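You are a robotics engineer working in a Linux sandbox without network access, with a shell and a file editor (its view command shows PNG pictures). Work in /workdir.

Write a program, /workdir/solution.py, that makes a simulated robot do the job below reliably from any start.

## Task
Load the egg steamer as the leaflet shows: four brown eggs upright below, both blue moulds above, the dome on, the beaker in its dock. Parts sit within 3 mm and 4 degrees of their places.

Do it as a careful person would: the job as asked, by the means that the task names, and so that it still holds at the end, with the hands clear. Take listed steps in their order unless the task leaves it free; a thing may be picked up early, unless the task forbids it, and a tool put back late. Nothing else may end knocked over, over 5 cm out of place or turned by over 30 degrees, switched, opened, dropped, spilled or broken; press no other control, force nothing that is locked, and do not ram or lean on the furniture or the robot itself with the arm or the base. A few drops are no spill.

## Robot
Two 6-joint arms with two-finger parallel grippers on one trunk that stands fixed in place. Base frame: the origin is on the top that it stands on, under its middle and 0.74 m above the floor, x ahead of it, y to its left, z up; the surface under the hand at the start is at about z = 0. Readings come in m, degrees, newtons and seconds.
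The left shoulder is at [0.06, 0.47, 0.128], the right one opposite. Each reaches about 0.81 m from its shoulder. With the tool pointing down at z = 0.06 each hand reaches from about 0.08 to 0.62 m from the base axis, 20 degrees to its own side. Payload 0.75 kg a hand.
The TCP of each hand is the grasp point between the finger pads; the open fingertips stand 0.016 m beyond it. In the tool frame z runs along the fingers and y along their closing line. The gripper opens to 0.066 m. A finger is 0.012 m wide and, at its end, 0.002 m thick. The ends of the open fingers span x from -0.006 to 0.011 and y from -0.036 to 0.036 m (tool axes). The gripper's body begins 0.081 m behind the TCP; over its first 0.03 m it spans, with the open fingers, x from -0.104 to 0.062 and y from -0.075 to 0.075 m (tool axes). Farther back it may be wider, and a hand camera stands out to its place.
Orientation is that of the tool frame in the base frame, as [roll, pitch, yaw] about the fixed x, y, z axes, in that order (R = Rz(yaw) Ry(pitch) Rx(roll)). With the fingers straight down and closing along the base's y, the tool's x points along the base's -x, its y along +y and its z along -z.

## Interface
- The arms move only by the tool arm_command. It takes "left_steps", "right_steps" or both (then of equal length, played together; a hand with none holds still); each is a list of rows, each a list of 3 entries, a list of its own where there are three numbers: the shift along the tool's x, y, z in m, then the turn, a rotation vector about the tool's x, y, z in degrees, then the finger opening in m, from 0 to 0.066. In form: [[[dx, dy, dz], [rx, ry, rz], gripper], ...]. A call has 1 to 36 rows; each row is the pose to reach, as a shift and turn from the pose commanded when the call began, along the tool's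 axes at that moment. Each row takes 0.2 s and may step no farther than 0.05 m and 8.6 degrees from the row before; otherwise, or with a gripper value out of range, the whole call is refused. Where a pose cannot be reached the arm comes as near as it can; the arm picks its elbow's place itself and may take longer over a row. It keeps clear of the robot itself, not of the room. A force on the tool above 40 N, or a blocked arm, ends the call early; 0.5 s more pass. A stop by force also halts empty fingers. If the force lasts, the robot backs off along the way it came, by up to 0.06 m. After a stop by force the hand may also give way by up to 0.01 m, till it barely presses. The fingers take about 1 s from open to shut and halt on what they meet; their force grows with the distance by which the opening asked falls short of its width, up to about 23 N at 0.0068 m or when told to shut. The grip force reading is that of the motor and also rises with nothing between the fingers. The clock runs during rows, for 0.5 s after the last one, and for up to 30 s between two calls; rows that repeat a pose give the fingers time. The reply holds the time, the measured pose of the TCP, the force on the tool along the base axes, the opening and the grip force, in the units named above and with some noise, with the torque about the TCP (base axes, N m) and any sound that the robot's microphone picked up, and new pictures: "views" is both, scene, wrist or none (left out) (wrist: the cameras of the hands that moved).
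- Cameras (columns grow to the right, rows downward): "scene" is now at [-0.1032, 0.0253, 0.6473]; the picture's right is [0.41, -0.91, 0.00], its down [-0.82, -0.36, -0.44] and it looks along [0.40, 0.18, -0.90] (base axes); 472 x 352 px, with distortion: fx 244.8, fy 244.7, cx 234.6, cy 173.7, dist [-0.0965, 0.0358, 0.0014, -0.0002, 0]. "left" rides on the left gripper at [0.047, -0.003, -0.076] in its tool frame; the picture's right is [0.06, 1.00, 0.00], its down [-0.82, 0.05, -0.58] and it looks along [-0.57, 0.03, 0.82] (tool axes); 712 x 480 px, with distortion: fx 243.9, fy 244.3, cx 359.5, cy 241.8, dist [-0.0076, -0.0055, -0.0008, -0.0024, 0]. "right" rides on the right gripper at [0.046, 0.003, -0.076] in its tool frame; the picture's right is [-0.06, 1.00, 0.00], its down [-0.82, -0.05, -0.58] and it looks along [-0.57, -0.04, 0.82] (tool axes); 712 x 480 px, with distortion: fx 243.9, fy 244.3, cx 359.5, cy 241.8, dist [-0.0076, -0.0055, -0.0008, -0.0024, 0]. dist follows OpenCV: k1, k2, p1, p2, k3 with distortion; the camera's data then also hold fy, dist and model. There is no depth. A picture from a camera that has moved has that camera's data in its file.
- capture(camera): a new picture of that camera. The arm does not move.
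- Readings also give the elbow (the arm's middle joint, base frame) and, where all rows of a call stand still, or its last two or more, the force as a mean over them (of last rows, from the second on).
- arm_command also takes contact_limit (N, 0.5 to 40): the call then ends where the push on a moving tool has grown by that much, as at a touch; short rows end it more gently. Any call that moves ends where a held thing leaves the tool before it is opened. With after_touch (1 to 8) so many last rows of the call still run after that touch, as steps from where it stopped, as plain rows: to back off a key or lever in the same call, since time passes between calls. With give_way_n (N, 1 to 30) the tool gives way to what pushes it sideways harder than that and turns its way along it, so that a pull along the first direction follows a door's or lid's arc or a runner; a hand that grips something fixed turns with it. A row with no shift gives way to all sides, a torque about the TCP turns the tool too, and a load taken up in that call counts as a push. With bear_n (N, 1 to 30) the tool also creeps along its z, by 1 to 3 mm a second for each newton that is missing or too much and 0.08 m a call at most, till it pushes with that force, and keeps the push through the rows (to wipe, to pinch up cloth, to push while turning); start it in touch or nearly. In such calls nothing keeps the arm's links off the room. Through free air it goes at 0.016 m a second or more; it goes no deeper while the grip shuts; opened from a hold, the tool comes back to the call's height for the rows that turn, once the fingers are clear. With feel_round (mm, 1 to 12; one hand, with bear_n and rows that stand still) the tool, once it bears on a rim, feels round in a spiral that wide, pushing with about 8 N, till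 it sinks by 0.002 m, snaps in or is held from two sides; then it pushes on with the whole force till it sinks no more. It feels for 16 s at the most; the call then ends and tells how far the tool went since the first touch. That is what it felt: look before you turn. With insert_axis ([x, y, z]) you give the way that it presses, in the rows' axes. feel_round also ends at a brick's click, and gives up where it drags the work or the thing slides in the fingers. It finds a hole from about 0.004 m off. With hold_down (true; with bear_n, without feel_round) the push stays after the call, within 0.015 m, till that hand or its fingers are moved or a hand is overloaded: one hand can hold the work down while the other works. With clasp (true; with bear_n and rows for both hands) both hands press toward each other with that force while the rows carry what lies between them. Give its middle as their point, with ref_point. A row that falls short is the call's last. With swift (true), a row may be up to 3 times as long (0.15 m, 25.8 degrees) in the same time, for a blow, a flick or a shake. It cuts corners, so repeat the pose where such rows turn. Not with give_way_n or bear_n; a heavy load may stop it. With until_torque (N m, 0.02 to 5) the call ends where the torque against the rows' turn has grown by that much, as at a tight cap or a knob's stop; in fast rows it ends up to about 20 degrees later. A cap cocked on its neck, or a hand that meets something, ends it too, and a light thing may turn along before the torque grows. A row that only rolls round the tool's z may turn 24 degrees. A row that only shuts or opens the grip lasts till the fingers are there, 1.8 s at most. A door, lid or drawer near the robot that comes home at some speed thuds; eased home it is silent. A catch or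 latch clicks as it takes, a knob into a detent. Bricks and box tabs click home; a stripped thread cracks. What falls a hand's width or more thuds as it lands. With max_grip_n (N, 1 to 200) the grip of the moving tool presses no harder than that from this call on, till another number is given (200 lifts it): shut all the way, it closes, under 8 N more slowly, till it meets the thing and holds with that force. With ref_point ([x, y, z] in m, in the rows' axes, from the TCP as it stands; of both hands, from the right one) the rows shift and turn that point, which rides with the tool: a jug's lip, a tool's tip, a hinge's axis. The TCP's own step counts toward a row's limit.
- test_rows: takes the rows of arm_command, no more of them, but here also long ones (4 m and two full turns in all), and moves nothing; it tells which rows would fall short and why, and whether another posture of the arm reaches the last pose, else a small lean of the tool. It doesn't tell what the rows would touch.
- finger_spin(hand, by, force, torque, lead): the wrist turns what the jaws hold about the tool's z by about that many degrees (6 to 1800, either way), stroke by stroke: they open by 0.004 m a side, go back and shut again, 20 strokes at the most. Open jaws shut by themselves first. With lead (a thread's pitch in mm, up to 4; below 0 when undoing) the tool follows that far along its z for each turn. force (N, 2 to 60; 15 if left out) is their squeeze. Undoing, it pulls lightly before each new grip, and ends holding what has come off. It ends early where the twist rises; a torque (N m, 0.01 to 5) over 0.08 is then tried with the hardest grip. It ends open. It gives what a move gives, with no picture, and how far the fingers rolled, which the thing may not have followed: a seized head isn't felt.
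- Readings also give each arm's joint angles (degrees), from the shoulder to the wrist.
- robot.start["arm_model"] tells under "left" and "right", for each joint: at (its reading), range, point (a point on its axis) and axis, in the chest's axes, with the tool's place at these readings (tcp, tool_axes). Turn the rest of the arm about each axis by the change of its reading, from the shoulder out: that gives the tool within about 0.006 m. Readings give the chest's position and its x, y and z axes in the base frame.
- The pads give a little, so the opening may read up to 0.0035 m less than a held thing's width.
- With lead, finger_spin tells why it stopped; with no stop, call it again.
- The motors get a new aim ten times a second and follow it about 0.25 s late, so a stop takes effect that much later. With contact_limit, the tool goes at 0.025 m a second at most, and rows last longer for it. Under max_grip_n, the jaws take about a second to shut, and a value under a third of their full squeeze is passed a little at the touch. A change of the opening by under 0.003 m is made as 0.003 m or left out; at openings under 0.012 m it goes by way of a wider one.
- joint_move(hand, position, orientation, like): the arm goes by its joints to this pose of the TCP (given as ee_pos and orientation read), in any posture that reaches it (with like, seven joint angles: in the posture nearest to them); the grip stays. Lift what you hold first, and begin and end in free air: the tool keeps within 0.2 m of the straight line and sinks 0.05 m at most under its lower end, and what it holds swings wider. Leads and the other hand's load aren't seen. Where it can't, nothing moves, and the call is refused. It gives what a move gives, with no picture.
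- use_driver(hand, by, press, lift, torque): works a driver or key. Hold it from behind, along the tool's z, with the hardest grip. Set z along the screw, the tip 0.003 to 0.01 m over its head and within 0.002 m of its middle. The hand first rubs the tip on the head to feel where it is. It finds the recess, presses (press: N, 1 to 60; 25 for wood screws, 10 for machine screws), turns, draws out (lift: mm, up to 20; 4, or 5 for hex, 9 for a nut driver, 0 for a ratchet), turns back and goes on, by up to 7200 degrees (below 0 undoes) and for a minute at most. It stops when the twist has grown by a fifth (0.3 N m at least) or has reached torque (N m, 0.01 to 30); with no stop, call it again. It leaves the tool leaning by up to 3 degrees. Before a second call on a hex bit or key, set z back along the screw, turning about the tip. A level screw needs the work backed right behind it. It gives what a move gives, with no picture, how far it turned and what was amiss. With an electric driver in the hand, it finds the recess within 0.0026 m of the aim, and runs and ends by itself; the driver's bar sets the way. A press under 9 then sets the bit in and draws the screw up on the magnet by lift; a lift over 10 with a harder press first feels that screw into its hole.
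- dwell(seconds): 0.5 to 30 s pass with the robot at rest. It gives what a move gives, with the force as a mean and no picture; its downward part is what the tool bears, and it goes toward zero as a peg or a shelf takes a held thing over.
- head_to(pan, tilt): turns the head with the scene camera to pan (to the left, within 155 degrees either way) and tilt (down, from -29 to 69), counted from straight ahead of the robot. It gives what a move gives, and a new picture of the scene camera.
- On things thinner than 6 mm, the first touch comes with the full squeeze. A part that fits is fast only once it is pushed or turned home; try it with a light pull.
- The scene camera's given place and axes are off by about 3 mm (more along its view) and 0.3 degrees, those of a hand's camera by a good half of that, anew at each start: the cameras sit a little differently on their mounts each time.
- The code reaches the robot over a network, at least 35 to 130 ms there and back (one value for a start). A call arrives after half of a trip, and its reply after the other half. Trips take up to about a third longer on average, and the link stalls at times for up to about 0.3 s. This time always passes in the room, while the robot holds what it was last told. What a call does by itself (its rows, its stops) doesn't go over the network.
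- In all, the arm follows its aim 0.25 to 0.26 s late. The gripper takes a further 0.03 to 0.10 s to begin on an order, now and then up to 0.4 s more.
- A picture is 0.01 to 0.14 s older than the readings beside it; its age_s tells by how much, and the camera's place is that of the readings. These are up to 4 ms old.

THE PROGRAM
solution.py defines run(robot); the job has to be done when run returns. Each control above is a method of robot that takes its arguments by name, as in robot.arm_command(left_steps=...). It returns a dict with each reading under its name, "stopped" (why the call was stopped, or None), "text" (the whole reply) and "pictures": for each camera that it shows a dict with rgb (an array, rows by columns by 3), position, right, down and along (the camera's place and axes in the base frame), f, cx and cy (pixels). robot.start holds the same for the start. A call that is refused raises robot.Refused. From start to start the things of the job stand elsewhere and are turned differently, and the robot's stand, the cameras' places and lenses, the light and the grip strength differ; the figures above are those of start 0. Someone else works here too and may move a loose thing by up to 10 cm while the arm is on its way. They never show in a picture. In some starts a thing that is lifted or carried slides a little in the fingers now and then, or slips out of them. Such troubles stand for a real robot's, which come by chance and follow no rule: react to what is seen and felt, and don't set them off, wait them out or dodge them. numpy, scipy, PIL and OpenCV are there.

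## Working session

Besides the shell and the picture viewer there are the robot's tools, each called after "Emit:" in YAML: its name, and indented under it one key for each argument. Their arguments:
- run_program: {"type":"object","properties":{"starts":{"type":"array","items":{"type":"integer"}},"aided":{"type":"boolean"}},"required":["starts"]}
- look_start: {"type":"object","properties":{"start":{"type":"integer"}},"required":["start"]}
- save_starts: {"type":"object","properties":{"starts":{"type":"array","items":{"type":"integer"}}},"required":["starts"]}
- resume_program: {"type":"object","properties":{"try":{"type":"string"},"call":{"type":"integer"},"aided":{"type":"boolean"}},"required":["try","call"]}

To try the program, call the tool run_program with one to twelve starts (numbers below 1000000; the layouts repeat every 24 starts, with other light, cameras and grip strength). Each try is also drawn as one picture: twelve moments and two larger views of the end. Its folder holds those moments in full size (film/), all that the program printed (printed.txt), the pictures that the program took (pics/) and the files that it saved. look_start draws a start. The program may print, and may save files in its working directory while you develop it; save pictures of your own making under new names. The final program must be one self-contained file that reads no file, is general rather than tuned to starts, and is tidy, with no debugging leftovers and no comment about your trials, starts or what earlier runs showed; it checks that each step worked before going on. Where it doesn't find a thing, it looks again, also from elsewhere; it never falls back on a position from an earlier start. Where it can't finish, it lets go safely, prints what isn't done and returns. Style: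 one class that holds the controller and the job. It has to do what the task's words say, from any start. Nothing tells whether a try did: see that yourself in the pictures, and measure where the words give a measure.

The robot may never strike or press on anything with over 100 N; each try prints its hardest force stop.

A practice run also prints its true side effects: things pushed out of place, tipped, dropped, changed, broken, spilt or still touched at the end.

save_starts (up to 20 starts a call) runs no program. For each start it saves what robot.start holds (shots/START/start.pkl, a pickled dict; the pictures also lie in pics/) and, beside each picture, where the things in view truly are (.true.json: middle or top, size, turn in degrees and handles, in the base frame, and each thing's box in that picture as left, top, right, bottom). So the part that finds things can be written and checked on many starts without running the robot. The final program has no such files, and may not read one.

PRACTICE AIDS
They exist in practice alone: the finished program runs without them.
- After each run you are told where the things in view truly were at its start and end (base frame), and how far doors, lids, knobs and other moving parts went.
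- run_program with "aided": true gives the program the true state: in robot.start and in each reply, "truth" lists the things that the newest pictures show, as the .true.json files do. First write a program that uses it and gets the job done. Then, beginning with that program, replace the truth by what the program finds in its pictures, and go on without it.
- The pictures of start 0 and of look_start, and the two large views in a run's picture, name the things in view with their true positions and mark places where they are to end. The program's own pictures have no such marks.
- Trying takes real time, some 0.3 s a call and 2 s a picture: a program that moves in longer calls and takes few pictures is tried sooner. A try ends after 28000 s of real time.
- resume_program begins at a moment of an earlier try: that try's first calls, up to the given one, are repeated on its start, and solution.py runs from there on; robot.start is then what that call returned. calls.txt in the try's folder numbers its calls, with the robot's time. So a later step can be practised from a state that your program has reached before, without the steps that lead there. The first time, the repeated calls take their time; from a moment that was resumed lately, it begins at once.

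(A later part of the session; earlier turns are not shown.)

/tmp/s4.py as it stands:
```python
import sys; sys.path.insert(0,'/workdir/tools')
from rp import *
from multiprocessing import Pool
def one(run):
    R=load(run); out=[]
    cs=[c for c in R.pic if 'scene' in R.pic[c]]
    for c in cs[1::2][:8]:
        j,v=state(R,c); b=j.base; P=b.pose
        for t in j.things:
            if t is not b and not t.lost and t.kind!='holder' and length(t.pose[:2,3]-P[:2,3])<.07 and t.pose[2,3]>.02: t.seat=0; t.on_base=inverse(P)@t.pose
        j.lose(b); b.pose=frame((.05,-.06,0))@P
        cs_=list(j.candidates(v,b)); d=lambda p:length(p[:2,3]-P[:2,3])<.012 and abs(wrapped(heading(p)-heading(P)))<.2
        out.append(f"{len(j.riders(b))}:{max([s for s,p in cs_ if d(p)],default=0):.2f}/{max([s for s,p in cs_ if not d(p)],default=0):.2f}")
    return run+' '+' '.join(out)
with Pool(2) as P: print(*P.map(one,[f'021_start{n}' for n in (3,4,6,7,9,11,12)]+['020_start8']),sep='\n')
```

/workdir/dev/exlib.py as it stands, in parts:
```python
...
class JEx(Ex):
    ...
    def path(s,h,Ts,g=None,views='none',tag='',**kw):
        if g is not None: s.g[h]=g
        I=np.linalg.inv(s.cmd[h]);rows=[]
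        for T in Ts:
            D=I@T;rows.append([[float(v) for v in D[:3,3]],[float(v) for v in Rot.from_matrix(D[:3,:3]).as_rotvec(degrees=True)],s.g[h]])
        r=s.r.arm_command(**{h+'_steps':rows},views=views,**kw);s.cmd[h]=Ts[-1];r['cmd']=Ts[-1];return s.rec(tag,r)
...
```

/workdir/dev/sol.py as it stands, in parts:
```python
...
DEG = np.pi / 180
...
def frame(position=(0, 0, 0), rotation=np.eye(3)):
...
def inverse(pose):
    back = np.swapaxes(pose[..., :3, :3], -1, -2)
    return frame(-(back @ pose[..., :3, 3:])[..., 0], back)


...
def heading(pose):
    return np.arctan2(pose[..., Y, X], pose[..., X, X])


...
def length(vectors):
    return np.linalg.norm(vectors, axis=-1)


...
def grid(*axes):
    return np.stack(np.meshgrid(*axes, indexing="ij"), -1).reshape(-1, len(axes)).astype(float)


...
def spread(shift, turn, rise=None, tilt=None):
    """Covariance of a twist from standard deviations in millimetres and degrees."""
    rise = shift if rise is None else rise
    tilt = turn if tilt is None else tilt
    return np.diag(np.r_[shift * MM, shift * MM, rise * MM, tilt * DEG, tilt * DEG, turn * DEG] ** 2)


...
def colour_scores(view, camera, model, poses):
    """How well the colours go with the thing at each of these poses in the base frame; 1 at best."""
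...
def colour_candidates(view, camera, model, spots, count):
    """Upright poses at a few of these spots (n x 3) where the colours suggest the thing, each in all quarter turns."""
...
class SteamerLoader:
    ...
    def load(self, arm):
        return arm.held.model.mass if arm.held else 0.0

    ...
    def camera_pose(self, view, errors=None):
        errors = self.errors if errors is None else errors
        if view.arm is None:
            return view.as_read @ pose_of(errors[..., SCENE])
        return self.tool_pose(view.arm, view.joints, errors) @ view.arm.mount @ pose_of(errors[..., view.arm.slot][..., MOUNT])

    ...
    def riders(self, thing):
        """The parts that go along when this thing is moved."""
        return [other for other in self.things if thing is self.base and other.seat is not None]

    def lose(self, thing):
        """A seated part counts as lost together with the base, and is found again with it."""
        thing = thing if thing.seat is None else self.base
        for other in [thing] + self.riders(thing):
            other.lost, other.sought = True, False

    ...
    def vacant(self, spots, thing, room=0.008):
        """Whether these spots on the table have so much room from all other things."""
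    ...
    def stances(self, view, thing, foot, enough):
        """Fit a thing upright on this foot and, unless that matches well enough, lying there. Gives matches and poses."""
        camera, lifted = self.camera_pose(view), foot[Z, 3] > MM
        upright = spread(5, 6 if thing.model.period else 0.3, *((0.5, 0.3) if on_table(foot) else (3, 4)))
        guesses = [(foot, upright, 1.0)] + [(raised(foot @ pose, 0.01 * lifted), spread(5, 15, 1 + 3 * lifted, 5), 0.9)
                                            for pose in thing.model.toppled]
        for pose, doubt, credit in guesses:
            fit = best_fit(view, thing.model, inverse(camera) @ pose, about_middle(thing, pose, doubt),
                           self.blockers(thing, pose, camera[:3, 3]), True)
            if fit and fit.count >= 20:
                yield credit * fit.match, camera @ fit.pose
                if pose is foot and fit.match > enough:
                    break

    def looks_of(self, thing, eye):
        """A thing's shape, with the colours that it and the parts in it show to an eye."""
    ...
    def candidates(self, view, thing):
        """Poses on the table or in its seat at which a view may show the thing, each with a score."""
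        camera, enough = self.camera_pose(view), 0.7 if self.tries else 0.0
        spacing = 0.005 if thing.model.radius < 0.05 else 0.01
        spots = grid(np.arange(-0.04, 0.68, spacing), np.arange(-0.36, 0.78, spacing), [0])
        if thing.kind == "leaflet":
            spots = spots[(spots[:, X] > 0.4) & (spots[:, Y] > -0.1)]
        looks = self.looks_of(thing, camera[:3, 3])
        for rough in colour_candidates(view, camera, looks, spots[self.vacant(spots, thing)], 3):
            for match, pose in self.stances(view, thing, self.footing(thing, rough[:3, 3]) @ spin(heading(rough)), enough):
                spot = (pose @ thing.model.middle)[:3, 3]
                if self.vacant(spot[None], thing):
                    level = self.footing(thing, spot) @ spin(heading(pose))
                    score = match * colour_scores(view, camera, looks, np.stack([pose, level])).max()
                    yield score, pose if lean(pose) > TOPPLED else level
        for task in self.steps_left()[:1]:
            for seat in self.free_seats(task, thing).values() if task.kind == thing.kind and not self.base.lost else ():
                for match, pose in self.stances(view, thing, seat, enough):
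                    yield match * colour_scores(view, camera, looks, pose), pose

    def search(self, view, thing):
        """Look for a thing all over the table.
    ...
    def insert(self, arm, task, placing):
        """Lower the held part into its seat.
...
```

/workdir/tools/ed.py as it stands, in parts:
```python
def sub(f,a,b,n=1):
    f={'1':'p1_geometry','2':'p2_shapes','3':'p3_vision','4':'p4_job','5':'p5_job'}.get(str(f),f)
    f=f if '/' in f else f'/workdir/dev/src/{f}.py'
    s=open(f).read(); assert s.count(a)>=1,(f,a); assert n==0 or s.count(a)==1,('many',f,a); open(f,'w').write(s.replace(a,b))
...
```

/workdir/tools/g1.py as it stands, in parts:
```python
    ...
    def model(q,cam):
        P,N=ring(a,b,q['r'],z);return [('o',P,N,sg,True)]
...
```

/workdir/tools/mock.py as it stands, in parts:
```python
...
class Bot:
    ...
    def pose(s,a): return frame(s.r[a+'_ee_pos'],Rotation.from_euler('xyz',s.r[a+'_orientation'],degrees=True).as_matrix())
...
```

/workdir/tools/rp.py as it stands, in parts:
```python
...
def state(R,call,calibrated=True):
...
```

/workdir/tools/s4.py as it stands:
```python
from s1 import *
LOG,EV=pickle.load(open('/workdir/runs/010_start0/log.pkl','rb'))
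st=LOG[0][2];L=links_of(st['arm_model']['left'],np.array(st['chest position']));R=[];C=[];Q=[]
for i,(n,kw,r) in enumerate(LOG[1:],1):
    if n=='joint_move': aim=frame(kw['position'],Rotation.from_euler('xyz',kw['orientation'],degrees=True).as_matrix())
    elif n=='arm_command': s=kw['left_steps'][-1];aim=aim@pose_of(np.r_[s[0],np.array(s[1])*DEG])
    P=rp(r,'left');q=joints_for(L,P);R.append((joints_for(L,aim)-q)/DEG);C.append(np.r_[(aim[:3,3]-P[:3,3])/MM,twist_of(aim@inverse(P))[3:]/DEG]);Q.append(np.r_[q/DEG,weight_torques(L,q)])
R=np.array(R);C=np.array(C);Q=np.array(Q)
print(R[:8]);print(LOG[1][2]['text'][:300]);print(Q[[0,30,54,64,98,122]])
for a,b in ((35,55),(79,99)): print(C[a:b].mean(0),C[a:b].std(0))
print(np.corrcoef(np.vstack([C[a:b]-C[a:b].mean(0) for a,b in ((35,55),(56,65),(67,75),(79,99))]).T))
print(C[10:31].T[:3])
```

```bash
cd /workdir; cat dev/src/p2_shapes.py
```

```text
# ---------------------------------------------------------------------------- shapes

# How the colour changes when an edge is crossed from the inside to the outside.
DARK, LIGHT, WARM, BLUE, ANY = (1, 1, 1), (-1, -1, -1), (-1, 0, 1), (1, 0, -1), (0, 0, 0)
# Which part of a rim makes an edge: the range of the cosine between its outward way and the camera.
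ALL_ROUND, FAR_SIDE, NEAR_SIDE = (-1, 1), (-1, -0.03), (0.12, 1)
SOLID = 1000

# Colours against the table's, as logarithms of red/green, blue/green and green: mean and deviation.
COLOURS = {
    "table": ((0.0, 0.0, -0.1), (0.03, 0.035, 0.2)),
    "cream": ((0.13, -0.2, -0.1), (0.04, 0.07, 0.3)),
    "paper": ((0.115, -0.1, 0.0), (0.03, 0.03, 0.25)),
    "steel": ((0.13, -0.08, -0.7), (0.035, 0.035, 0.6)),
    "grey": ((0.02, -0.025, -0.82), (0.03, 0.03, 0.24)),
    "teal": ((-0.045, -0.015, -0.62), (0.03, 0.03, 0.18)),
    "black": ((0.06, -0.03, -1.6), (0.1, 0.1, 0.35)),
    "shell": ((0.45, -0.52, -0.3), (0.09, 0.09, 0.35)),
    "brown": ((0.47, -0.54, -0.38), (0.08, 0.08, 0.3)),
    "wood": ((0.31, -0.44, -0.19), (0.05, 0.06, 0.25)),
    "yolk": ((0.15, -0.57, 0.15), (0.09, 0.18, 0.16)),
    "amber": ((0.45, -1.05, -0.6), (0.18, 0.42, 0.5)),
}
# What a colour has to be told from, if not just the table.
RIVALS = {"table": [], "brown": ["table", "wood"]}


def outline(half_x, half_y, corner, z, at=(0, 0), step=5.0):
    """Points round a level rounded rectangle, and the outward way at each."""
    points, outward = [], []
    corners = np.array([(1, 1), (-1, 1), (-1, -1), (1, -1), (1, 1)]) * (half_x - corner, half_y - corner)
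    for side, (first, second) in enumerate(zip(corners, corners[1:])):
        count = max(6, round(corner * np.pi / 2 / step))
        straight = round(length(second - first) / step)
        angles = (side + np.r_[(np.arange(count) + 0.5) / count, np.ones(straight)]) * np.pi / 2
        share = np.r_[np.zeros(count), (np.arange(straight) + 0.5) / max(straight, 1)]
        outward.append(np.c_[np.cos(angles), np.sin(angles), 0 * angles])
        points.append(np.c_[first + share[:, None] * (second - first) + at, 0 * angles + z] + corner * outward[-1])
    return np.vstack(points) * MM, np.vstack(outward)


def disc(radius):
    return radius, radius, radius


def rim(size, z, tint, facing=ALL_ROUND, at=(0, 0)):
    """Rows of point, outward way, tint and facing range for an edge that lies level in the part."""
    points, outward = outline(*size, z, at)
    return np.c_[points, outward, np.tile(tint + facing, (len(points), 1))]


def body(levels, tint):
    """A convex body through these (size, z) levels, of which the silhouette is seen."""
    return np.vstack([outline(*size, z, step=1.5)[0] for size, z in levels]), tint


def solid(size, bottom, top, wall=SOLID, at=(0, 0)):
    """An upright rounded block, or a tube if it has a wall."""
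    return np.array([*at, *size, bottom, top, wall]) * MM


def patch(colour, points, weight=1.0):
    """Points that show a colour or, with a weight below zero, don't."""
    return colour, np.array(points, float) * MM, weight


def ring(size, z, at=(0, 0)):
    return outline(*size, z, at, step=20)[0] / MM


def edges(rims=(), bodies=()):
    return Record(rims=np.vstack([np.zeros((0, 11)), *rims]), bodies=bodies)


def shape(near, far=None, solids=(), glass=(), patches=(), period=0.0, mass=0.05, nod=0.0, lying=None):
    """Near and far are the edges that show from close by and from afar.

    Solids hide what lies behind them and glass doesn't. A period of 0 marks a round thing.
    Nod is how far (degrees) a picture may deceive about its lean toward the camera.
    For a thing that may topple, lying gives its tilt and the height of its middle then.
    """
    blocks = np.array([*solids, *glass])
    middle = frame((0, 0, blocks[:, 6].max() / 2))
    toppled = [frame((0, 0, lying[1] * MM), about(Z, turn * DEG) @ about(Y, lying[0] * DEG)) @ inverse(middle)
               for turn in range(0, 360, 45) if lying]
    return Record(near=near, far=far or near, solids=blocks[:len(solids)], blocks=blocks, middle=middle, toppled=toppled,
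                  patches=patches, period=period * DEG, mass=mass, nod=nod * DEG, height=blocks[:, 6].max(),
                  radius=(length(blocks[:, :2]) + length(blocks[:, 2:4] - blocks[:, 4:5]) + blocks[:, 4]).max(),
                  skin=np.vstack([outline(*block[2:5] / MM, z / MM, block[:2] / MM, step=15)[0]
                                  for block in blocks for z in block[5:7]]))


BASE_OUTSIDE, RECESS, WELL = (79, 73, 33), (72.85, 66.85, 27), (64.7, 58.7, 18.7)
TRAY, TIER_INSIDE = (71, 65, 25.2), (68.05, 62.05, 22.3)
PAN, PAN_INSIDE, DOME = (62.5, 56.5, 16.7), (59.9, 53.9, 14.1), (67, 61, 21)
DOCK = (103.6, 0)
RACK_HOLES = list(itertools.product((-34, 34), (-30, 30)))
HOLDER_HOLES = list(itertools.product((-34, 34), (-34, 34)))
TIER_RINGS = [(-36, 0), (36, 0)]
EGG_LEVELS = [(disc(21.65 * np.sqrt(1 - up ** 2) * (1 + 0.07 * up + 0.025 * up ** 2)), 28 + 28 * up)
              for up in np.sin(np.linspace(-1.52, 1.52, 40))]
BEAKER_LEVELS = [(disc(15), 0), (disc(18.1), 60)]
DOME_KNOB = [(disc(14), 51.7), (disc(14), 63.5), (disc(11), 67)]
HOLDER = (61, 61, 14)
LEAFLET_SLOPE = 0.506


def leaflet_points(across, heights):
    return np.array([(LEAFLET_SLOPE * z, y, z) for y, z in grid(across, heights)])


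SHAPES = {
    "base": shape(
        edges([rim(BASE_OUTSIDE, 60.6, ANY, FAR_SIDE), rim(BASE_OUTSIDE, 60.6, LIGHT, NEAR_SIDE), rim(RECESS, 60.6, DARK),
               rim(RECESS, 51, LIGHT, FAR_SIDE), rim(WELL, 50.4, DARK, (-1, 0)), rim(WELL, 50.4, ANY, (0, 1)),
               rim(WELL, 28.1, LIGHT, (-1, -0.15)), rim(disc(45.2), 28.3, ANY),
               rim(disc(20.85), 27.7, ANY, at=DOCK), rim(disc(16.95), 27.7, DARK, at=DOCK)]),
        edges([rim(BASE_OUTSIDE, 60.6, LIGHT, NEAR_SIDE), rim(disc(45.2), 28.3, BLUE), rim(disc(15), 27.7, DARK, at=DOCK),
               rim(disc(20.9), 0, WARM, NEAR_SIDE, DOCK)], [body([(BASE_OUTSIDE, 0), (BASE_OUTSIDE, 60.6)], ANY)]),
        solids=[solid(BASE_OUTSIDE, 50.4, 60.6, 6), solid(BASE_OUTSIDE, 28, 50.4, 14.3), solid(BASE_OUTSIDE, 0, 28),
                solid(disc(21), 0, 27.7, 4, DOCK)],
        patches=[patch("cream", ring((76, 70, 30), 61)), patch("cream", ring((62, 56, 18), 51)),
                 patch("paper", ring(disc(25), 29.3), 0.4), patch("cream", ring(disc(15), 22, DOCK), 1.5),
                 patch("cream", ring((150, 100, 50), 15, (10, 0)), -0.5)],
        period=360),
    "pan": shape(
        edges([rim(PAN, 19, ANY), rim(PAN_INSIDE, 18.85, ANY), rim(PAN_INSIDE, 4.1, ANY, (-1, -0.2))]),
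        edges([], [body([(PAN, 0), (PAN, 19)], ANY)]),
        solids=[solid(PAN, 3, 19, 2.7), solid(PAN, 0, 3)],
        patches=[patch("steel", ring((52, 46, 10), 12)), patch("steel", ring(disc(25), 12), 0.5),
                 patch("steel", ring((76, 70, 25), 10), -1)],
        period=180, mass=0.1),
    "rack": shape(
        edges([rim(TRAY, 3.8, ANY, (-1, 0)), rim(TRAY, 0.2, ANY, (0, 1))]
              + [rim(disc(19), z, tint, side, at) for at in RACK_HOLES
                 for z, tint, side in ((3.8, ANY, (0, 1)), (4.1, DARK, (-1, -0.25)), (0.4, ANY, (-1, 0)))]),
        edges([rim(TRAY, 2, ANY)] + [rim(disc(18.3), 2, ANY, at=at) for at in RACK_HOLES]),
        solids=[solid(TRAY, -0.3, 0), solid(disc(6), 4, 36), solid(disc(8), 36, 50)],
        glass=[solid(TRAY, 0, 4)],
        patches=[patch("grey", ring((64, 58, 20), 3)), patch("grey", ring((30, 3, 3), 3), 0.4),
                 patch("grey", np.vstack([ring(disc(7), 2, at)[::4] for at in RACK_HOLES]), -1),
                 patch("grey", ring((82, 76, 32), 0), -0.5)],
        period=180),
    "tier": shape(
        edges([rim(TRAY, 63, DARK, FAR_SIDE), rim(TIER_INSIDE, 63, DARK, (-1, -0.15)), rim(TIER_INSIDE, 56.5, LIGHT, (-1, -0.3))]
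              + [rim(disc(20.05), 60.85, DARK, (-1, -0.15), at) for at in TIER_RINGS]
              + [rim(disc(22.45), 60.85, LIGHT, (0.15, 1), at) for at in TIER_RINGS]
              + [rim(disc(22.45), 56.4, DARK, (0.4, 1), at) for at in TIER_RINGS]
              + [rim((25.25, 1.85, 1.85), 55.8, DARK, (-1, -0.1), (0, y)) for y in (-48, -40, -32, 32, 40, 48)]),
        edges([rim(disc(20), 58, ANY, at=at) for at in TIER_RINGS], [body([(TRAY, 0), (TRAY, 63)], DARK)]),
        solids=[solid(TRAY, 53, 55.8), solid(TRAY, 55.8, 63, 2.9), solid(disc(6.5), 55.8, 89)],
        glass=[solid(TRAY, 0, 53, 3)],
        patches=[patch("grey", ring((62, 56, 18), 62)), patch("grey", ring((34, 26, 10), 60)),
                 patch("grey", ring((84, 78, 34), 62), -0.7)],
        period=180, mass=0.12),
    "dome": shape(
        edges([rim((64, 58, 18), 0, ANY, (-1, -0.2))], [body([(DOME, 0), (DOME, 43)], ANY), body(DOME_KNOB, DARK)]),
        edges([], [body([(DOME, 0), (DOME, 42)], ANY), body(DOME_KNOB, DARK)]),
        solids=[solid(disc(7), 45, 51), solid(disc(14), 51, 67)],
        glass=[solid(DOME, 0, 45)],
        patches=[patch("teal", ring((56, 50, 15), 25)), patch("black", ring(disc(6), 60), 0.7),
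                 patch("teal", ring((88, 82, 32), 25), -0.5)],
        period=180, mass=0.09),
    "egg": shape(
        edges([], [body(EGG_LEVELS, WARM)]),
        solids=[solid(disc(14.5), 0, 8), solid(disc(19), 8, 16), solid(disc(21.7), 16, 46), solid(disc(17), 46, 56)],
        patches=[patch("shell", np.vstack([ring(disc(13), 28)[::2], ring(disc(5), 38)[::6], ring(disc(5), 18)[::6]])),
                 patch("brown", ring(disc(32), 28), -0.6)],
        mass=0.06, nod=4, lying=(102, 22)),
    "mould": shape(
        edges([rim(disc(21.8), 30, WARM, (0, 1)), rim(disc(21.7), 28.5, WARM, (-1, 0))],
              [body([(disc(18.3), 0), (disc(24.05), 30)], BLUE)]),
        edges([rim(disc(21), 29, WARM), rim(disc(18), 0, DARK, (0.25, 1))]),
        solids=[solid(disc(17), 0, 12), solid(disc(24), 24, 27), solid(disc(24), 27, 30, 2)],
        glass=[solid(disc(22), 10, 24)],
        patches=[patch("yolk", ring(disc(13), 28)), patch("yolk", ring(disc(30), 28), -0.6)],
        mass=0.04),
    "beaker": shape(
        edges([rim(disc(15), 60, DARK), rim(disc(18.1), 60, LIGHT, (0.2, 1)), rim(disc(12.5), 4, BLUE)], [body(BEAKER_LEVELS, WARM)]),
        edges([rim(disc(13), 60, DARK)], [body(BEAKER_LEVELS, WARM)]),
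        solids=[solid(disc(16), 0, 30, 3), solid(disc(18), 30, 60, 3)],
        patches=[patch("amber", np.vstack([ring(disc(9), z)[::3] for z in (15, 35, 55)])),
                 patch("amber", ring(disc(36), 35), -0.5)],
        mass=0.02, lying=(87, 16.6)),
    "holder": shape(
        edges([rim(HOLDER, 19, WARM, FAR_SIDE), rim(HOLDER, 0, WARM, NEAR_SIDE)]
              + [rim(disc(19), 19, DARK, FAR_SIDE, at) for at in HOLDER_HOLES]),
        solids=[solid(HOLDER, 0, 19)],
        patches=[patch("wood", ring((56, 56, 14), 19)), patch("wood", ring((72, 72, 20), 12), -1),
                 patch("wood", np.vstack([grid([0], range(-50, 51, 10), [19]), grid(range(-50, 51, 10), [0], [19])]))],
        period=90),
    "leaflet": shape(
        edges([], [(leaflet_points((-210, 210), (0, 265)) * MM, ANY)]),
        glass=[solid((150, 210, 1), 0, z + 24, at=(150 + LEAFLET_SLOPE * z, 0)) for z in range(0, 265, 24)],
        patches=[patch("paper", leaflet_points(range(-200, 201, 40), range(10, 260, 40))),
                 patch("paper", leaflet_points((-228, 228), range(10, 260, 20)), -0.5),
                 patch("paper", grid([-15], range(-200, 201, 20), [0]), -0.5)],
        period=360),
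}
MAST = np.array([solid(disc(53), 0, 40), solid(disc(42), 40, 85), solid(disc(32), 85, 200, at=(-10, 0)),
                 solid(disc(34), 200, 400, at=(-35, 0)), solid(disc(38), 400, 600, at=(-80, 0)),
                 solid(disc(90), 580, 800, at=(-130, 0))])
TURRET = np.array([solid(disc(104), 0, 25), solid(disc(68), 25, 165), solid((70, 50, 10), 0, 65, at=(-140, 0))])


def block_distances(blocks, points):
    """Signed level distance of points (... x blocks x 3) from the outline of each block."""
    beyond = abs(points[..., :2] - blocks[:, :2]) - blocks[:, 2:4] + blocks[:, 4:5]
    return length(np.maximum(beyond, 0)) + np.minimum(beyond.max(-1), 0) - blocks[:, 4]


def distance_from(blocks, points):
    """Signed distance of points from the nearest of the blocks."""
    points = points[..., None, :]
    level = block_distances(blocks, points)
    level = np.maximum(level, -level - blocks[:, 7])
    upright = np.maximum(blocks[:, 5] - points[..., Z], points[..., Z] - blocks[:, 6])
    outside = np.hypot(np.maximum(level, 0), np.maximum(upright, 0))
    return (outside + np.minimum(np.maximum(level, upright), 0)).min(-1)


def hidden_by(blocks, points, eye, margin):
    """Whether the blocks, grown by the margin, stand between each of the points and the eye."""
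    points = points[:, None]
    sight = eye - points
    climb = np.where(abs(sight[..., Z]) < 1e-6, 1e-6, sight[..., Z])
    ends = np.stack([blocks[:, 5] - points[..., Z], blocks[:, 6] - points[..., Z]]) / climb
    first, last = np.maximum(ends.min(0), 1.5 * MM / length(sight)), np.minimum(ends.max(0), 1)
    nearest = ((blocks[:, :2] - points[..., :2]) * sight[..., :2]).sum(-1) / (length(sight[..., :2]) ** 2 + 1e-12)
    shares = np.stack([first, (first + last) / 2, last, np.clip(nearest, first, last)])
    level = block_distances(blocks, points + shares[..., None] * sight)
    return ((first < last) & (level.min(0) < margin) & (level.max(0) > -blocks[:, 7] - margin)).any(-1)


def hand_bodies(gap):
    """Corner points, in the tool's frame, of the two fingers and of the other bodies of a hand."""
    sections = [(16, -6, 6, 2), (-30, -21, 18, 23), (-46, -29, 28, 26), (-70, -29, 24, 32)]
    finger = np.vstack([grid((back, front), (0, thick), [z]) for z, back, front, thick in sections]) * MM
    finger[:, Y] += gap / 2
    boxes = [grid((-30, 30), (-75, 75), (-111, -81)), grid((20, 62), (-22, 22), (-115, -72)),
             grid((-104, -20), (-32, 32), (-150, -85)), grid((-36, 36), (-36, 36), (-235, -111))]
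    return [finger, finger * [1, -1, 1]] + [box * MM for box in boxes]


def hand_points(gap):
    """Points on the hand's surface, and how much room each should have beyond that of the fingers."""
    left, right, *boxes = hand_bodies(gap)
    shares = np.linspace(0, 1, 6, endpoint=False)[:, None, None]
    fingers = np.vstack([(finger[:-4] + shares * (finger[4:] - finger[:-4])).reshape(-1, 3) for finger in (left, right)])
    rest = np.vstack([grid(*(np.linspace(low, high, 2 + int((high - low) / 0.036)) for low, high in zip(box[0], box[-1])))
                      for box in boxes])
    return np.vstack([fingers, rest]), np.r_[np.zeros(len(fingers)), np.full(len(rest), 6 * MM)]
```

```bash
cd /workdir; cat > /tmp/s5.py <<'E'
import sys; sys.path.insert(0,'/workdir/tools')
from rp import *
R=load(sys.argv[1])
cs=[c for c in R.pic if 'scene' in R.pic[c]]
for c in cs[1::2][:int(sys.argv[2])]:
    j,v=state(R,c); b=j.base; P=b.pose
    for t in j.things:
        if t is not b and not t.lost and t.kind!='holder' and length(t.pose[:2,3]-P[:2,3])<.07 and t.pose[2,3]>.02: t.seat=0; t.on_base=inverse(P)@t.pose
    j.lose(b); b.pose=frame((.05,-.06,0))@P
    cam=j.camera_pose(v); looks=j.looks_of(b,cam[:3,3])
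    spots = grid(np.arange(-0.04, 0.68, .01), np.arange(-0.36, 0.78, .01), [0])
    print(c,len(j.riders(b)),'true',P[:3,3]*1e3,heading(P)/DEG,[(p[0],len(p[1]),round(p[2],2)) for p in looks.patches])
    for r in colour_candidates(v,cam,looks,spots[j.vacant(spots,b)],3)[::4]: print('   rough',r[:3,3]*1e3,round(heading(r)/DEG),colour_scores(v,cam,looks,r))
    for s,p in sorted(j.candidates(v,b),key=lambda x:-x[0])[:4]: print('   cand',round(s,2),p[:3,3]*1e3,round(heading(p)/DEG))
E
python3 /tmp/s5.py 021_start3 2; python3 /tmp/s5.py 020_start8 1
```

```text
33 1 true [391.6  150.94   0.  ] -94.0 [('cream', 42, np.float64(1.0)), ('cream', 40, np.float64(1.0)), ('cream', 24, np.float64(1.5)), ('cream', 54, np.float64(-0.5)), ('steel', 40, np.float64(1.0)), ('steel', 24, np.float64(0.5))]
   rough [650. -30.   0.] 84 0.8028834283351898
   rough [640.  40.   0.] -84 0.800988107919693
   rough [590. -10.   0.] 60 0.7749595522880555
   cand 0.29 [674.49 -42.41   0.  ] -6
   cand 0.26 [671.42 -36.98   0.  ] 85
   cand 0.21 [664.22 -41.5    0.  ] 173
   cand 0.21 [591.32 -18.32   0.  ] -16
89 3 true [391.6  150.94   0.  ] -94.0 [('cream', 42, np.float64(1.0)), ('cream', 24, np.float64(1.5)), ('cream', 48, np.float64(-0.44)), ('grey', 39, np.float64(0.98)), ('grey', 17, np.float64(0.23)), ('shell', 20, np.float64(1.0))]
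   rough [570. -10.   0.] -24 0.4911374270301486
   rough [620. -20.   0.] 60 0.48583278181406614
   rough [560.  40.   0.] 12 0.449206169383451
   cand 0.14 [559.24 -21.05   0.  ] -19
   cand 0.13 [549.05  37.01   0.  ] 4
   cand 0.09 [566.19  31.85   0.  ] -85
   cand 0.08 [613.81 -17.84   0.  ] -47
5 0 true [350.2  254.97   0.  ] -93.0 [('cream', 42, np.float64(1.0)), ('cream', 40, np.float64(1.0)), ('paper', 24, np.float64(0.4)), ('cream', 24, np.float64(1.5)), ('cream', 54, np.float64(-0.5))]
   rough [340. 240.   0.] 24 0.8315399571871147
   rough [640. 340.   0.] 60 0.7506825725237528
   rough [610. 230.   0.] 48 0.7428299570694948
   cand 0.27 [355.69 255.38   0.  ] 9
   cand 0.18 [355.4  255.11   0.  ] -170
   cand 0.16 [614.07 229.01   0.  ] -18
   cand 0.15 [345.65 247.7    0.  ] -69
```

```bash
cd /workdir; cat tools/t_find.py; cat tools/ed.py; cat dev/build.sh dev/hook.sh; cat tools/tr.sh; sed -n 432,462p dev/src/p4_job.py
```

```text
"""search on start pictures: found vs truth, scores and the best false score"""
from dv import *
from multiprocessing import Pool
class R:
    Refused=Exception
    def __init__(s,st): s.start=st
    def capture(s,camera): return s.start
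def one(n):
    st=pickle.load(open(f'/workdir/shots/{n}/start.pkl','rb'));j=SteamerLoader(R(st));v=j.look()
    T=json.load(open(f'/workdir/shots/{n}/pics/000_scene.true.json'));T=true_things(T if isinstance(T,list) else T['things']);out=[]
    for t in j.things:
        cs=list(j.candidates(v,t));j.search(v,t)
        if t.kind in sys.argv[1].split(','):
            d=lambda p:min([length((p@t.model.middle-P@t.model.middle)[:2,3]) for k,P in T if k==t.kind] or [9])
            good=max([s for s,p in cs if d(p)<.015],default=0);bad=max([s for s,p in cs if d(p)>.025],default=0)
            out.append(f"{good:.2f}/{bad:.2f}"+('-' if t.lost else '!' if d(t.pose)>.015 else '')+'L'*bool(not t.lost and lean(t.pose)>1))
    return f"{n} {' '.join(out)}"
if __name__=='__main__':
    with Pool(2) as P: print(*P.map(one,range(28)),sep='\n')
def sub(f,a,b,n=1):
    f={'1':'p1_geometry','2':'p2_shapes','3':'p3_vision','4':'p4_job','5':'p5_job'}.get(str(f),f)
    f=f if '/' in f else f'/workdir/dev/src/{f}.py'
    s=open(f).read(); assert s.count(a)>=1,(f,a); assert n==0 or s.count(a)==1,('many',f,a); open(f,'w').write(s.replace(a,b))
DEV='/workdir/dev/devlog.py'
#!/bin/sh
# dev/sol.py = clean program; solution.py = with dev logging unless "final"
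cd /workdir; cat dev/src/p*.py > dev/sol.py
if [ "$1" = final ]; then cp dev/sol.py solution.py; else cat dev/sol.py dev/devlog.py > solution.py; fi
#!/bin/sh
# hook.sh "{'egg':2}" "'tier'"
cd /workdir; dev/build.sh; sed -i "s/^DROP, STOP = .*# HOOKS/DROP, STOP = $1, ${2:-None}/" solution.py; grep -n "^DROP, STOP" solution.py
#!/bin/sh
# tr.sh RUN [from [to]] : compact trace; env ALL=1 shows all
f=$(ls -d /workdir/runs/$1*)/trace.txt
awk -v a=${2:-0} -v b=${3:-99999} -v all=${ALL:-0} '{n=substr($1,2)+0} n>=a&&n<=b { if(all==2 || (all==1 && !/  move/) || /TAKE|PUT|TOUCH|MISFIT|TROUBLE|SETDOWN|False|fingers \(0,/ ) print }' $f | sed 's/  */ /g; s/\[ /[/g; s/ \]/]/g' | cut -c1-${C:-170}

        What was sought in vain like this is only sought again when its kind is needed.
        """
        def lookouts():
            yield None
            for arm in self.arms:
                self.park(arm)
            yield None
            for arm in self.arms:
                spots = [(x, share * arm.links.shoulder[Y]) for x, share in ((0.3, 0.6), (0.17, 0.35), (0.15, 1.1), (0.42, 0.9))]
                for spot in [self.base.pose[:2, 3] + (0.02, 0)] * (not self.base.lost) + spots:
                    pose = frame((*spot, 0.24)) @ pointing(0)
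                    if not arm.held and self.reachable(arm, pose) and self.attempt(self.travel, arm, pose):
                        yield arm
                self.park(arm)

        for arm in lookouts():
            self.review(self.look(arm))
            if not any(thing.lost and (thing.kind in needed or not thing.sought) for thing in self.things):
                return
        for thing in self.things:
            thing.sought = thing.lost

    def bare_spots(self, thing):
        """Upright poses, well apart, at which the last overview shows room to set a thing down."""
        view, room = self.overview, thing.model.radius + 0.012
        camera = self.camera_pose(view)
        spots = grid(np.arange(0.06, 0.5, 0.01), np.arange(-0.15, 0.65, 0.01), [0])
        for other in self.arms:
            spots = spots[length(spots[:, :2] - other.links.shoulder[:2]) > 0.12 + room]
        spots = spots[self.vacant(spots, thing, room)]
```

```bash
cd /workdir; cp -r dev/src dev/src_023; time python3 tools/t_find.py base,holder,rack,dome,tier,pan > /tmp/f0.txt
python3 - <<'E'
import sys; sys.path.insert(0,'tools')
from ed import *
sub(4,'''        looks = self.looks_of(thing, camera[:3, 3])
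        for rough in colour_candidates(view, camera, looks, spots[self.vacant(spots, thing)], 3):
''','''        looks, spots = self.looks_of(thing, camera[:3, 3]), spots[self.vacant(spots, thing)]
        roughs, near = colour_candidates(view, camera, looks, spots, 3), spots[length((spots - thing.pose[:3, 3])[:, :2]) < 0.12]
        if len(near):
            roughs += [thing.pose] + colour_candidates(view, camera, looks, near, 1)
        for rough in roughs:
''')
sub(4,"spread(5, 6 if thing.model.period else 0.3,","spread(5, 11 if thing.model.period else 0.3,")
E
dev/build.sh; python3 tools/t_find.py base,holder,rack,dome,tier,pan > /tmp/f1.txt; paste /tmp/f0.txt /tmp/f1.txt
sed -i 's/        j.lose(b); b.pose=frame((.05,-.06,0))@P/        j.search(v,j.things[0]); j.lose(b); b.pose=frame((.05,-.06,0))@P/' /tmp/s4.py; python3 /tmp/s4.py
```

```text
Still running in the background as job /tmp/bash_jobs.1000/8f826e79b8d9 (pid 7572).
real	6m1.096s
user	10m7.059s
sys	0m12.547s
```

```bash
cat /tmp/bash_jobs.1000/8f826e79b8d9/stdout
```

```text
0 0.61/0.18 0.00/0.62! 0.16/0.08- 0.66/0.25 0.58/0.21 0.79/0.24	0 0.62/0.18 0.00/0.62! 0.16/0.08- 0.66/0.25 0.59/0.21 0.79/0.25
1 0.61/0.14 0.00/0.56! 0.35/0.13 0.60/0.26 0.60/0.16 0.83/0.23	1 0.61/0.15 0.00/0.56! 0.35/0.13 0.60/0.27 0.59/0.20 0.83/0.24
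2 0.60/0.17 0.62/0.08 0.57/0.11 0.68/0.35 0.32/0.19 0.83/0.21	2 0.60/0.21 0.63/0.07 0.57/0.11 0.68/0.36 0.34/0.21 0.83/0.21
3 0.63/0.17 0.80/0.14 0.55/0.17 0.68/0.22 0.53/0.22 0.78/0.18	3 0.62/0.18 0.80/0.14 0.55/0.17 0.67/0.22 0.52/0.20 0.78/0.18
4 0.54/0.10 0.62/0.09 0.63/0.13 0.71/0.22 0.49/0.00 0.46/0.19	4 0.54/0.09 0.62/0.10 0.63/0.13 0.71/0.22 0.49/0.00 0.45/0.20
5 0.54/0.15 0.00/0.59! 0.46/0.14 0.65/0.16 0.57/0.20 0.77/0.25	5 0.54/0.17 0.00/0.59! 0.46/0.14 0.65/0.25 0.57/0.20 0.77/0.25
6 0.51/0.21 0.46/0.11 0.61/0.15 0.73/0.32 0.14/0.17- 0.69/0.23	6 0.52/0.18 0.46/0.11 0.61/0.14 0.73/0.32 0.00/0.14- 0.69/0.23
7 0.65/0.15 0.00/0.44! 0.47/0.10 0.63/0.21 0.58/0.18 0.70/0.27	7 0.65/0.14 0.00/0.44! 0.47/0.10 0.63/0.24 0.58/0.18 0.71/0.27
8 0.34/0.13- 0.00/0.47! 0.55/0.11 0.54/0.28 0.52/0.19 0.52/0.00	8 0.36/0.12- 0.00/0.48! 0.55/0.10 0.55/0.29 0.52/0.19 0.52/0.20
9 0.56/0.13 0.00/0.67! 0.33/0.09 0.63/0.23 0.52/0.15 0.73/0.24	9 0.56/0.13 0.00/0.67! 0.33/0.09 0.63/0.31 0.52/0.15 0.73/0.24
10 0.61/0.13 0.00/0.56! 0.35/0.14 0.59/0.29 0.63/0.00 0.80/0.26	10 0.61/0.16 0.00/0.56! 0.35/0.11 0.59/0.28 0.63/0.20 0.80/0.26
11 0.57/0.14 0.00/0.60! 0.56/0.16 0.60/0.24 0.56/0.00 0.77/0.24	11 0.57/0.18 0.00/0.59! 0.56/0.16 0.59/0.22 0.56/0.11 0.77/0.23
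12 0.57/0.21 0.64/0.11 0.67/0.14 0.69/0.13 0.33/0.17 0.75/0.16	12 0.57/0.20 0.63/0.12 0.67/0.14 0.68/0.21 0.33/0.16 0.75/0.16
13 0.59/0.20 0.62/0.09 0.43/0.07 0.55/0.27 0.27/0.16- 0.55/0.22	13 0.59/0.20 0.62/0.08 0.43/0.07 0.55/0.28 0.29/0.16- 0.55/0.25
14 0.57/0.15 0.00/0.67! 0.56/0.13 0.58/0.21 0.57/0.22 0.78/0.28	14 0.57/0.15 0.00/0.67! 0.56/0.11 0.59/0.21 0.53/0.23 0.78/0.28
15 0.66/0.12 0.00/0.78! 0.63/0.14 0.68/0.33 0.54/0.21 0.87/0.18	15 0.66/0.14 0.00/0.78! 0.63/0.14 0.68/0.34 0.54/0.00 0.87/0.18
16 0.34/0.24- 0.57/0.09 0.63/0.14 0.63/0.30 0.52/0.22 0.73/0.14	16 0.45/0.25 0.57/0.11 0.63/0.12 0.63/0.30 0.52/0.22 0.74/0.18
17 0.62/0.20 0.00/0.64! 0.55/0.17 0.64/0.27 0.64/0.18 0.88/0.25	17 0.62/0.20 0.00/0.64! 0.55/0.17 0.64/0.28 0.64/0.18 0.87/0.25
18 0.59/0.15 0.00/0.55! 0.28/0.13 0.52/0.28 0.59/0.21 0.82/0.28	18 0.59/0.16 0.00/0.55! 0.28/0.13 0.52/0.29 0.59/0.21 0.81/0.28
19 0.00/0.22- 0.60/0.10 0.54/0.10 0.64/0.20 0.49/0.18 0.67/0.29	19 0.00/0.25- 0.60/0.10 0.54/0.10 0.64/0.21 0.49/0.17 0.67/0.30
20 0.60/0.17 0.00/0.53! 0.52/0.13 0.60/0.25 0.58/0.22 0.66/0.22	20 0.61/0.19 0.00/0.54! 0.52/0.11 0.60/0.24 0.58/0.21 0.66/0.19
21 0.63/0.15 0.58/0.07 0.60/0.16 0.67/0.22 0.20/0.17- 0.82/0.22	21 0.63/0.17 0.58/0.07 0.60/0.16 0.67/0.22 0.20/0.17- 0.82/0.22
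22 0.62/0.18 0.42/0.10 0.56/0.15 0.73/0.18 0.56/0.22 0.75/0.21	22 0.62/0.18 0.42/0.10 0.56/0.15 0.73/0.25 0.56/0.21 0.75/0.21
23 0.65/0.18 0.52/0.11 0.65/0.13 0.60/0.31 0.44/0.15 0.73/0.17	23 0.65/0.18 0.52/0.11 0.65/0.12 0.61/0.31 0.44/0.18 0.73/0.16
24 0.30/0.10- 0.00/0.58! 0.36/0.08 0.62/0.25 0.49/0.19 0.69/0.23	24 0.36/0.13- 0.00/0.58! 0.36/0.08 0.62/0.25 0.48/0.18 0.69/0.23
25 0.60/0.13 0.00/0.55! 0.53/0.14 0.67/0.27 0.59/0.18 0.72/0.28	25 0.60/0.13 0.00/0.55! 0.53/0.14 0.67/0.27 0.59/0.00 0.72/0.27
26 0.60/0.23 0.56/0.11 0.55/0.14 0.67/0.19 0.00/0.19- 0.75/0.21	26 0.60/0.20 0.56/0.11 0.55/0.13 0.67/0.20 0.00/0.18- 0.75/0.21
27 0.56/0.13 0.74/0.10 0.54/0.12 0.64/0.30 0.52/0.18 0.70/0.19	27 0.56/0.13 0.74/0.10 0.54/0.13 0.64/0.30 0.53/0.17 0.70/0.19
021_start3 1:0.42/0.31 3:0.33/0.16 4:0.37/0.25 4:0.43/0.36 5:0.42/0.26 6:0.43/0.37 7:0.46/0.25 9:0.32/0.17
021_start4 1:0.39/0.30 3:0.37/0.17 5:0.45/0.27 7:0.28/0.21 7:0.34/0.18 9:0.29/0.18 10:0.33/0.19
021_start6 1:0.32/0.27 2:0.33/0.24 4:0.30/0.21 5:0.33/0.20 7:0.29/0.16 9:0.28/0.15 10:0.00/0.10
021_start7 0:0.66/0.55 1:0.46/0.39 3:0.26/0.16 5:0.46/0.30 6:0.40/0.32 6:0.40/0.33 6:0.40/0.32 6:0.40/0.32
021_start9 1:0.34/0.25 2:0.46/0.30 3:0.46/0.26 4:0.45/0.31 6:0.29/0.23 7:0.37/0.18 9:0.31/0.17 10:0.39/0.24
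021_start11 1:0.00/0.23 3:0.49/0.23 5:0.30/0.20 6:0.44/0.37 8:0.32/0.13 10:0.39/0.16
021_start12 1:0.00/0.17 3:0.44/0.19 5:0.38/0.18 5:0.36/0.27 7:0.29/0.17 7:0.43/0.17 9:0.39/0.18
020_start8 0:0.38/0.27 2:0.32/0.22 2:0.27/0.16 3:0.30/0.13 4:0.31/0.24 4:0.00/0.07 4:0.00/0.10 4:0.00/0.08
```

```bash
cd /workdir; cat > /tmp/s6.py <<'E'
import sys; sys.path.insert(0,'/workdir/tools')
from rp import *
for run in ['021_start11','021_start12']:
  R=load(run)
  cs=[c for c in R.pic if 'scene' in R.pic[c]]
  for c in cs[1:2]:
    j,v=state(R,c); b=j.base; P=b.pose
    for t in j.things:
        if t is not b and not t.lost and t.kind!='holder' and length(t.pose[:2,3]-P[:2,3])<.07 and t.pose[2,3]>.02: t.seat=0; t.on_base=inverse(P)@t.pose
    j.search(v,j.things[0]); j.lose(b); b.pose=frame((.05,-.06,0))@P
    cam=j.camera_pose(v); looks=j.looks_of(b,cam[:3,3])
    spots = grid(np.arange(-0.04, 0.68, .01), np.arange(-0.36, 0.78, .01), [0]); spots=spots[j.vacant(spots,b)]
    print(c,R.pic[c],len(j.riders(b)),'true',P[:3,3]*1e3,heading(P)/DEG,colour_scores(v,cam,looks,P),[(t.kind,t.lost) for t in j.things if t.lost],j.things[0].pose[:3,3])
    near=spots[length((spots-b.pose[:3,3])[:,:2])<.12]
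    for r in (colour_candidates(v,cam,looks,spots,3)+colour_candidates(v,cam,looks,near,1))[::4]: print('   rough',r[:3,3]*1e3,round(heading(r)/DEG),colour_scores(v,cam,looks,r))
E
python3 /tmp/s6.py
```

```text
32 /workdir/runs/021_start11/pics/041_scene.png 1 true [389.4  251.94   0.  ] -86.0 0.6209599524736404 [('leaflet', True), ('base', True), ('pan', True)] [9. 9. 0.]
   rough [ 570. -300.    0.] 24 0.7303853750228881
   rough [660. 100.   0.] -156 0.7211141914129258
   rough [660. 160.   0.] -84 0.7058194696903228
   rough [550. 160.   0.] 0 0.6730364233255386
31 /workdir/runs/021_start12/pics/038_scene.png 1 true [384.   151.91   0.  ] -85.0 0.6127462029457093 [('base', True), ('pan', True)] [0.53 0.18 0.  ]
   rough [350. 140.   0.] -72 0.6467938266694546
   rough [ 670. -360.    0.] -144 0.611647242307663
   rough [ 560. -360.    0.] -24 0.5875057399272918
   rough [350. 140.   0.] -72 0.6467938266694546
```

```bash
cd /workdir; python3 - <<'E'
import cv2,numpy as np
a=cv2.imread('runs/021_start11/pics/041_scene.png');b=cv2.imread('runs/021_start12/pics/038_scene.png')
cv2.imwrite('v/a.png',np.hstack([a,b]))
E
```

```text
(no output)
```

View /workdir/v/a.png

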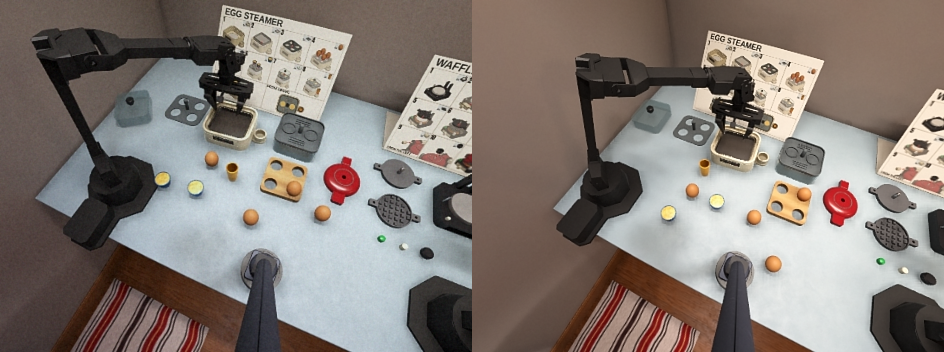

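```bash
cd /workdir; cat > /tmp/s7.py <<'E'
import pickle,glob,numpy as np,os
for d in sorted(glob.glob('runs/0[12]*_start*')):
    if not os.path.exists(d+'/log.pkl'): continue
    import sys; sys.path.insert(0,'/workdir/tools')
    try:
        from ev import load
        R=load(os.path.basename(d))
    except Exception as e: print(d,'skip',str(e)[:40]); continue
    last={};out=[]
    for i,(n,kw,r) in enumerate(R.LOG):
        for t in r.get('truth') or []:
            k=t['name']; c=np.array(t['centre'])
            if 'egg' in k and 'brown' in k or 'mould' in k: continue
            if k in last:
                dd=np.linalg.norm(c-last[k][0])
                if dd>.012 and abs(c[2]-last[k][0][2])<.002 and sum(u['name']==k for u in r['truth'])==1 and last[k][2]: out.append(f"{k}@{last[k][1]}-{i} {dd*1e3:.0f}mm")
            last[k]=(c,i,sum(u['name']==k for u in r['truth'])==1)
    print(os.path.basename(d),len(R.LOG),out[:6])
E
python3 /tmp/s7.py 2>&1 | cut -c1-260; grep -h TROUBLE runs/02[01]*/trace.txt | sed 's/^[^]]*\]//' | sort | uniq -c | sort -rn
```

```text
010_start0 142 []
011_start0 48 ['leaflet@1-6 720mm']
012_start0 58 ['leaflet@1-6 720mm']
013_start0 10 ['leaflet@1-6 720mm', 'egg steamer base@7-8 75mm']
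014_start0 12 []
015_start0 7 ['leaflet@1-5 720mm']
016_start0 43 ['leaflet@1-5 720mm']
017_start0 337 ['leaflet@1-5 720mm', 'leaflet@124-132 720mm', 'leaflet@133-159 720mm', 'leaflet@160-168 720mm', 'leaflet@169-180 720mm', 'leaflet@204-212 720mm']
018_start0 350 ['leaflet@1-5 720mm']
019_start1 71 ['water pan@10-11 45mm']
019_start2 310 []
019_start3 83 []
020_start1 293 ['egg steamer base@4-5 56mm']
020_start3 86 ['egg rack@11-12 30mm']
020_start4 39 []
020_start6 122 ['egg steamer base@45-46 82mm', 'water beaker@45-46 19mm', 'egg steamer base@46-47 95mm', 'egg rack@46-47 42mm', 'leaflet@52-69 705mm', 'leaflet@70-74 705mm']
020_start7 348 ['leaflet@1-7 720mm', 'egg steamer base@8-9 60mm']
020_start8 404 ['leaflet@1-8 690mm', 'water pan@21-22 101mm', 'leaflet@128-136 690mm', 'leaflet@137-147 690mm', 'leaflet@173-181 690mm', 'leaflet@182-192 690mm']
021_start10 477 ['leaflet@1-6 741mm', 'leaflet@15-23 741mm', 'leaflet@24-26 741mm', 'leaflet@88-96 741mm', 'leaflet@97-107 741mm', 'leaflet@133-141 741mm']
021_start11 289 ['leaflet@1-5 651mm']
021_start12 393 []
021_start3 390 ['egg rack@11-12 31mm']
021_start4 365 []
021_start6 335 []
021_start7 168 ['leaflet@1-9 720mm']
021_start9 340 ['leaflet@1-5 720mm']
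023_start13 152 ['egg steamer base@5-6 31mm', 'leaflet@81-106 725mm']
023_start14 168 ['leaflet@1-5 676mm', 'leaflet@53-109 676mm']
     14  TROUBLE no egg is found
     11  TROUBLE there is no way to bring the egg to its place
     10  TROUBLE the egg doesn't sit well
      9  TROUBLE the egg isn't where it was
      8  TROUBLE the left arm was stopped: stopped in row 4 (left hand): the arm was blocked (upper arm on something outside); the commanded pose is now the measured one
      4  TROUBLE the pan isn't where it was
      4  TROUBLE the base isn't where it was
      3  TROUBLE the left arm was stopped: stopped in row 3 (left hand): the arm was blocked (upper arm on something outside); the commanded pose is now the measured one
      2  TROUBLE the tier doesn't go in
      2  TROUBLE the pan has moved
      2  TROUBLE the left arm was stopped: stopped in row 8 (left hand): the arm was blocked (upper arm on something outside); the commanded pose is now the measured one
      2  TROUBLE the beaker doesn't sit well
      2  TROUBLE no pan is found
      2  TROUBLE can't multiply sequence by non-int of type 'numpy.bool'
      1  TROUBLE the tier doesn't sit well
      1  TROUBLE the rack isn't where it was
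      1  TROUBLE the rack doesn't go in
      1  TROUBLE the pan isn't in the fingers as it was
      1  TROUBLE the mould doesn't sit well
      1  TROUBLE the left arm was stopped: stopped in row 8 (left hand): the held thing left the tool; the commanded pose is now the measured one
      1  TROUBLE the left arm was stopped: stopped in row 6 (left hand): the arm was blocked (upper arm on something outside); the commanded pose is now the measured one
      1  TROUBLE the left arm was stopped: stopped in row 5 (left hand): the arm was blocked (upper arm on something outside); the commanded pose is now the measured one
      1  TROUBLE the left arm was stopped: stopped in row 4 (left hand): the held thing left the tool; the commanded pose is now the measured one
      1  TROUBLE the left arm was stopped: stopped in row 22 (left hand): the arm was blocked (upper arm on something outside); the commanded pose is now the measured one
      1  TROUBLE the left arm was stopped: stopped in row 20 (left hand): the arm was blocked (upper arm on something outside); the commanded pose is now the measured one
      1  TROUBLE the left arm was stopped: stopped in row 2 (left hand): the arm was blocked (upper arm on something outside); the commanded pose is now the measured one
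      1  TROUBLE the left arm was stopped: stopped in row 19 (left hand): the arm was blocked (upper arm on something outside); the commanded pose is now the measured one
      1  TROUBLE the egg has moved
      1  TROUBLE the dome isn't where it was
      1  TROUBLE the beaker doesn't go in
      1  TROUBLE no clear way for the left hand
```

```bash
cd /workdir; dev/hook.sh "{'egg':2}" "'tier'"
```

```text
1802:DROP, STOP = {'egg':2}, 'tier'
```

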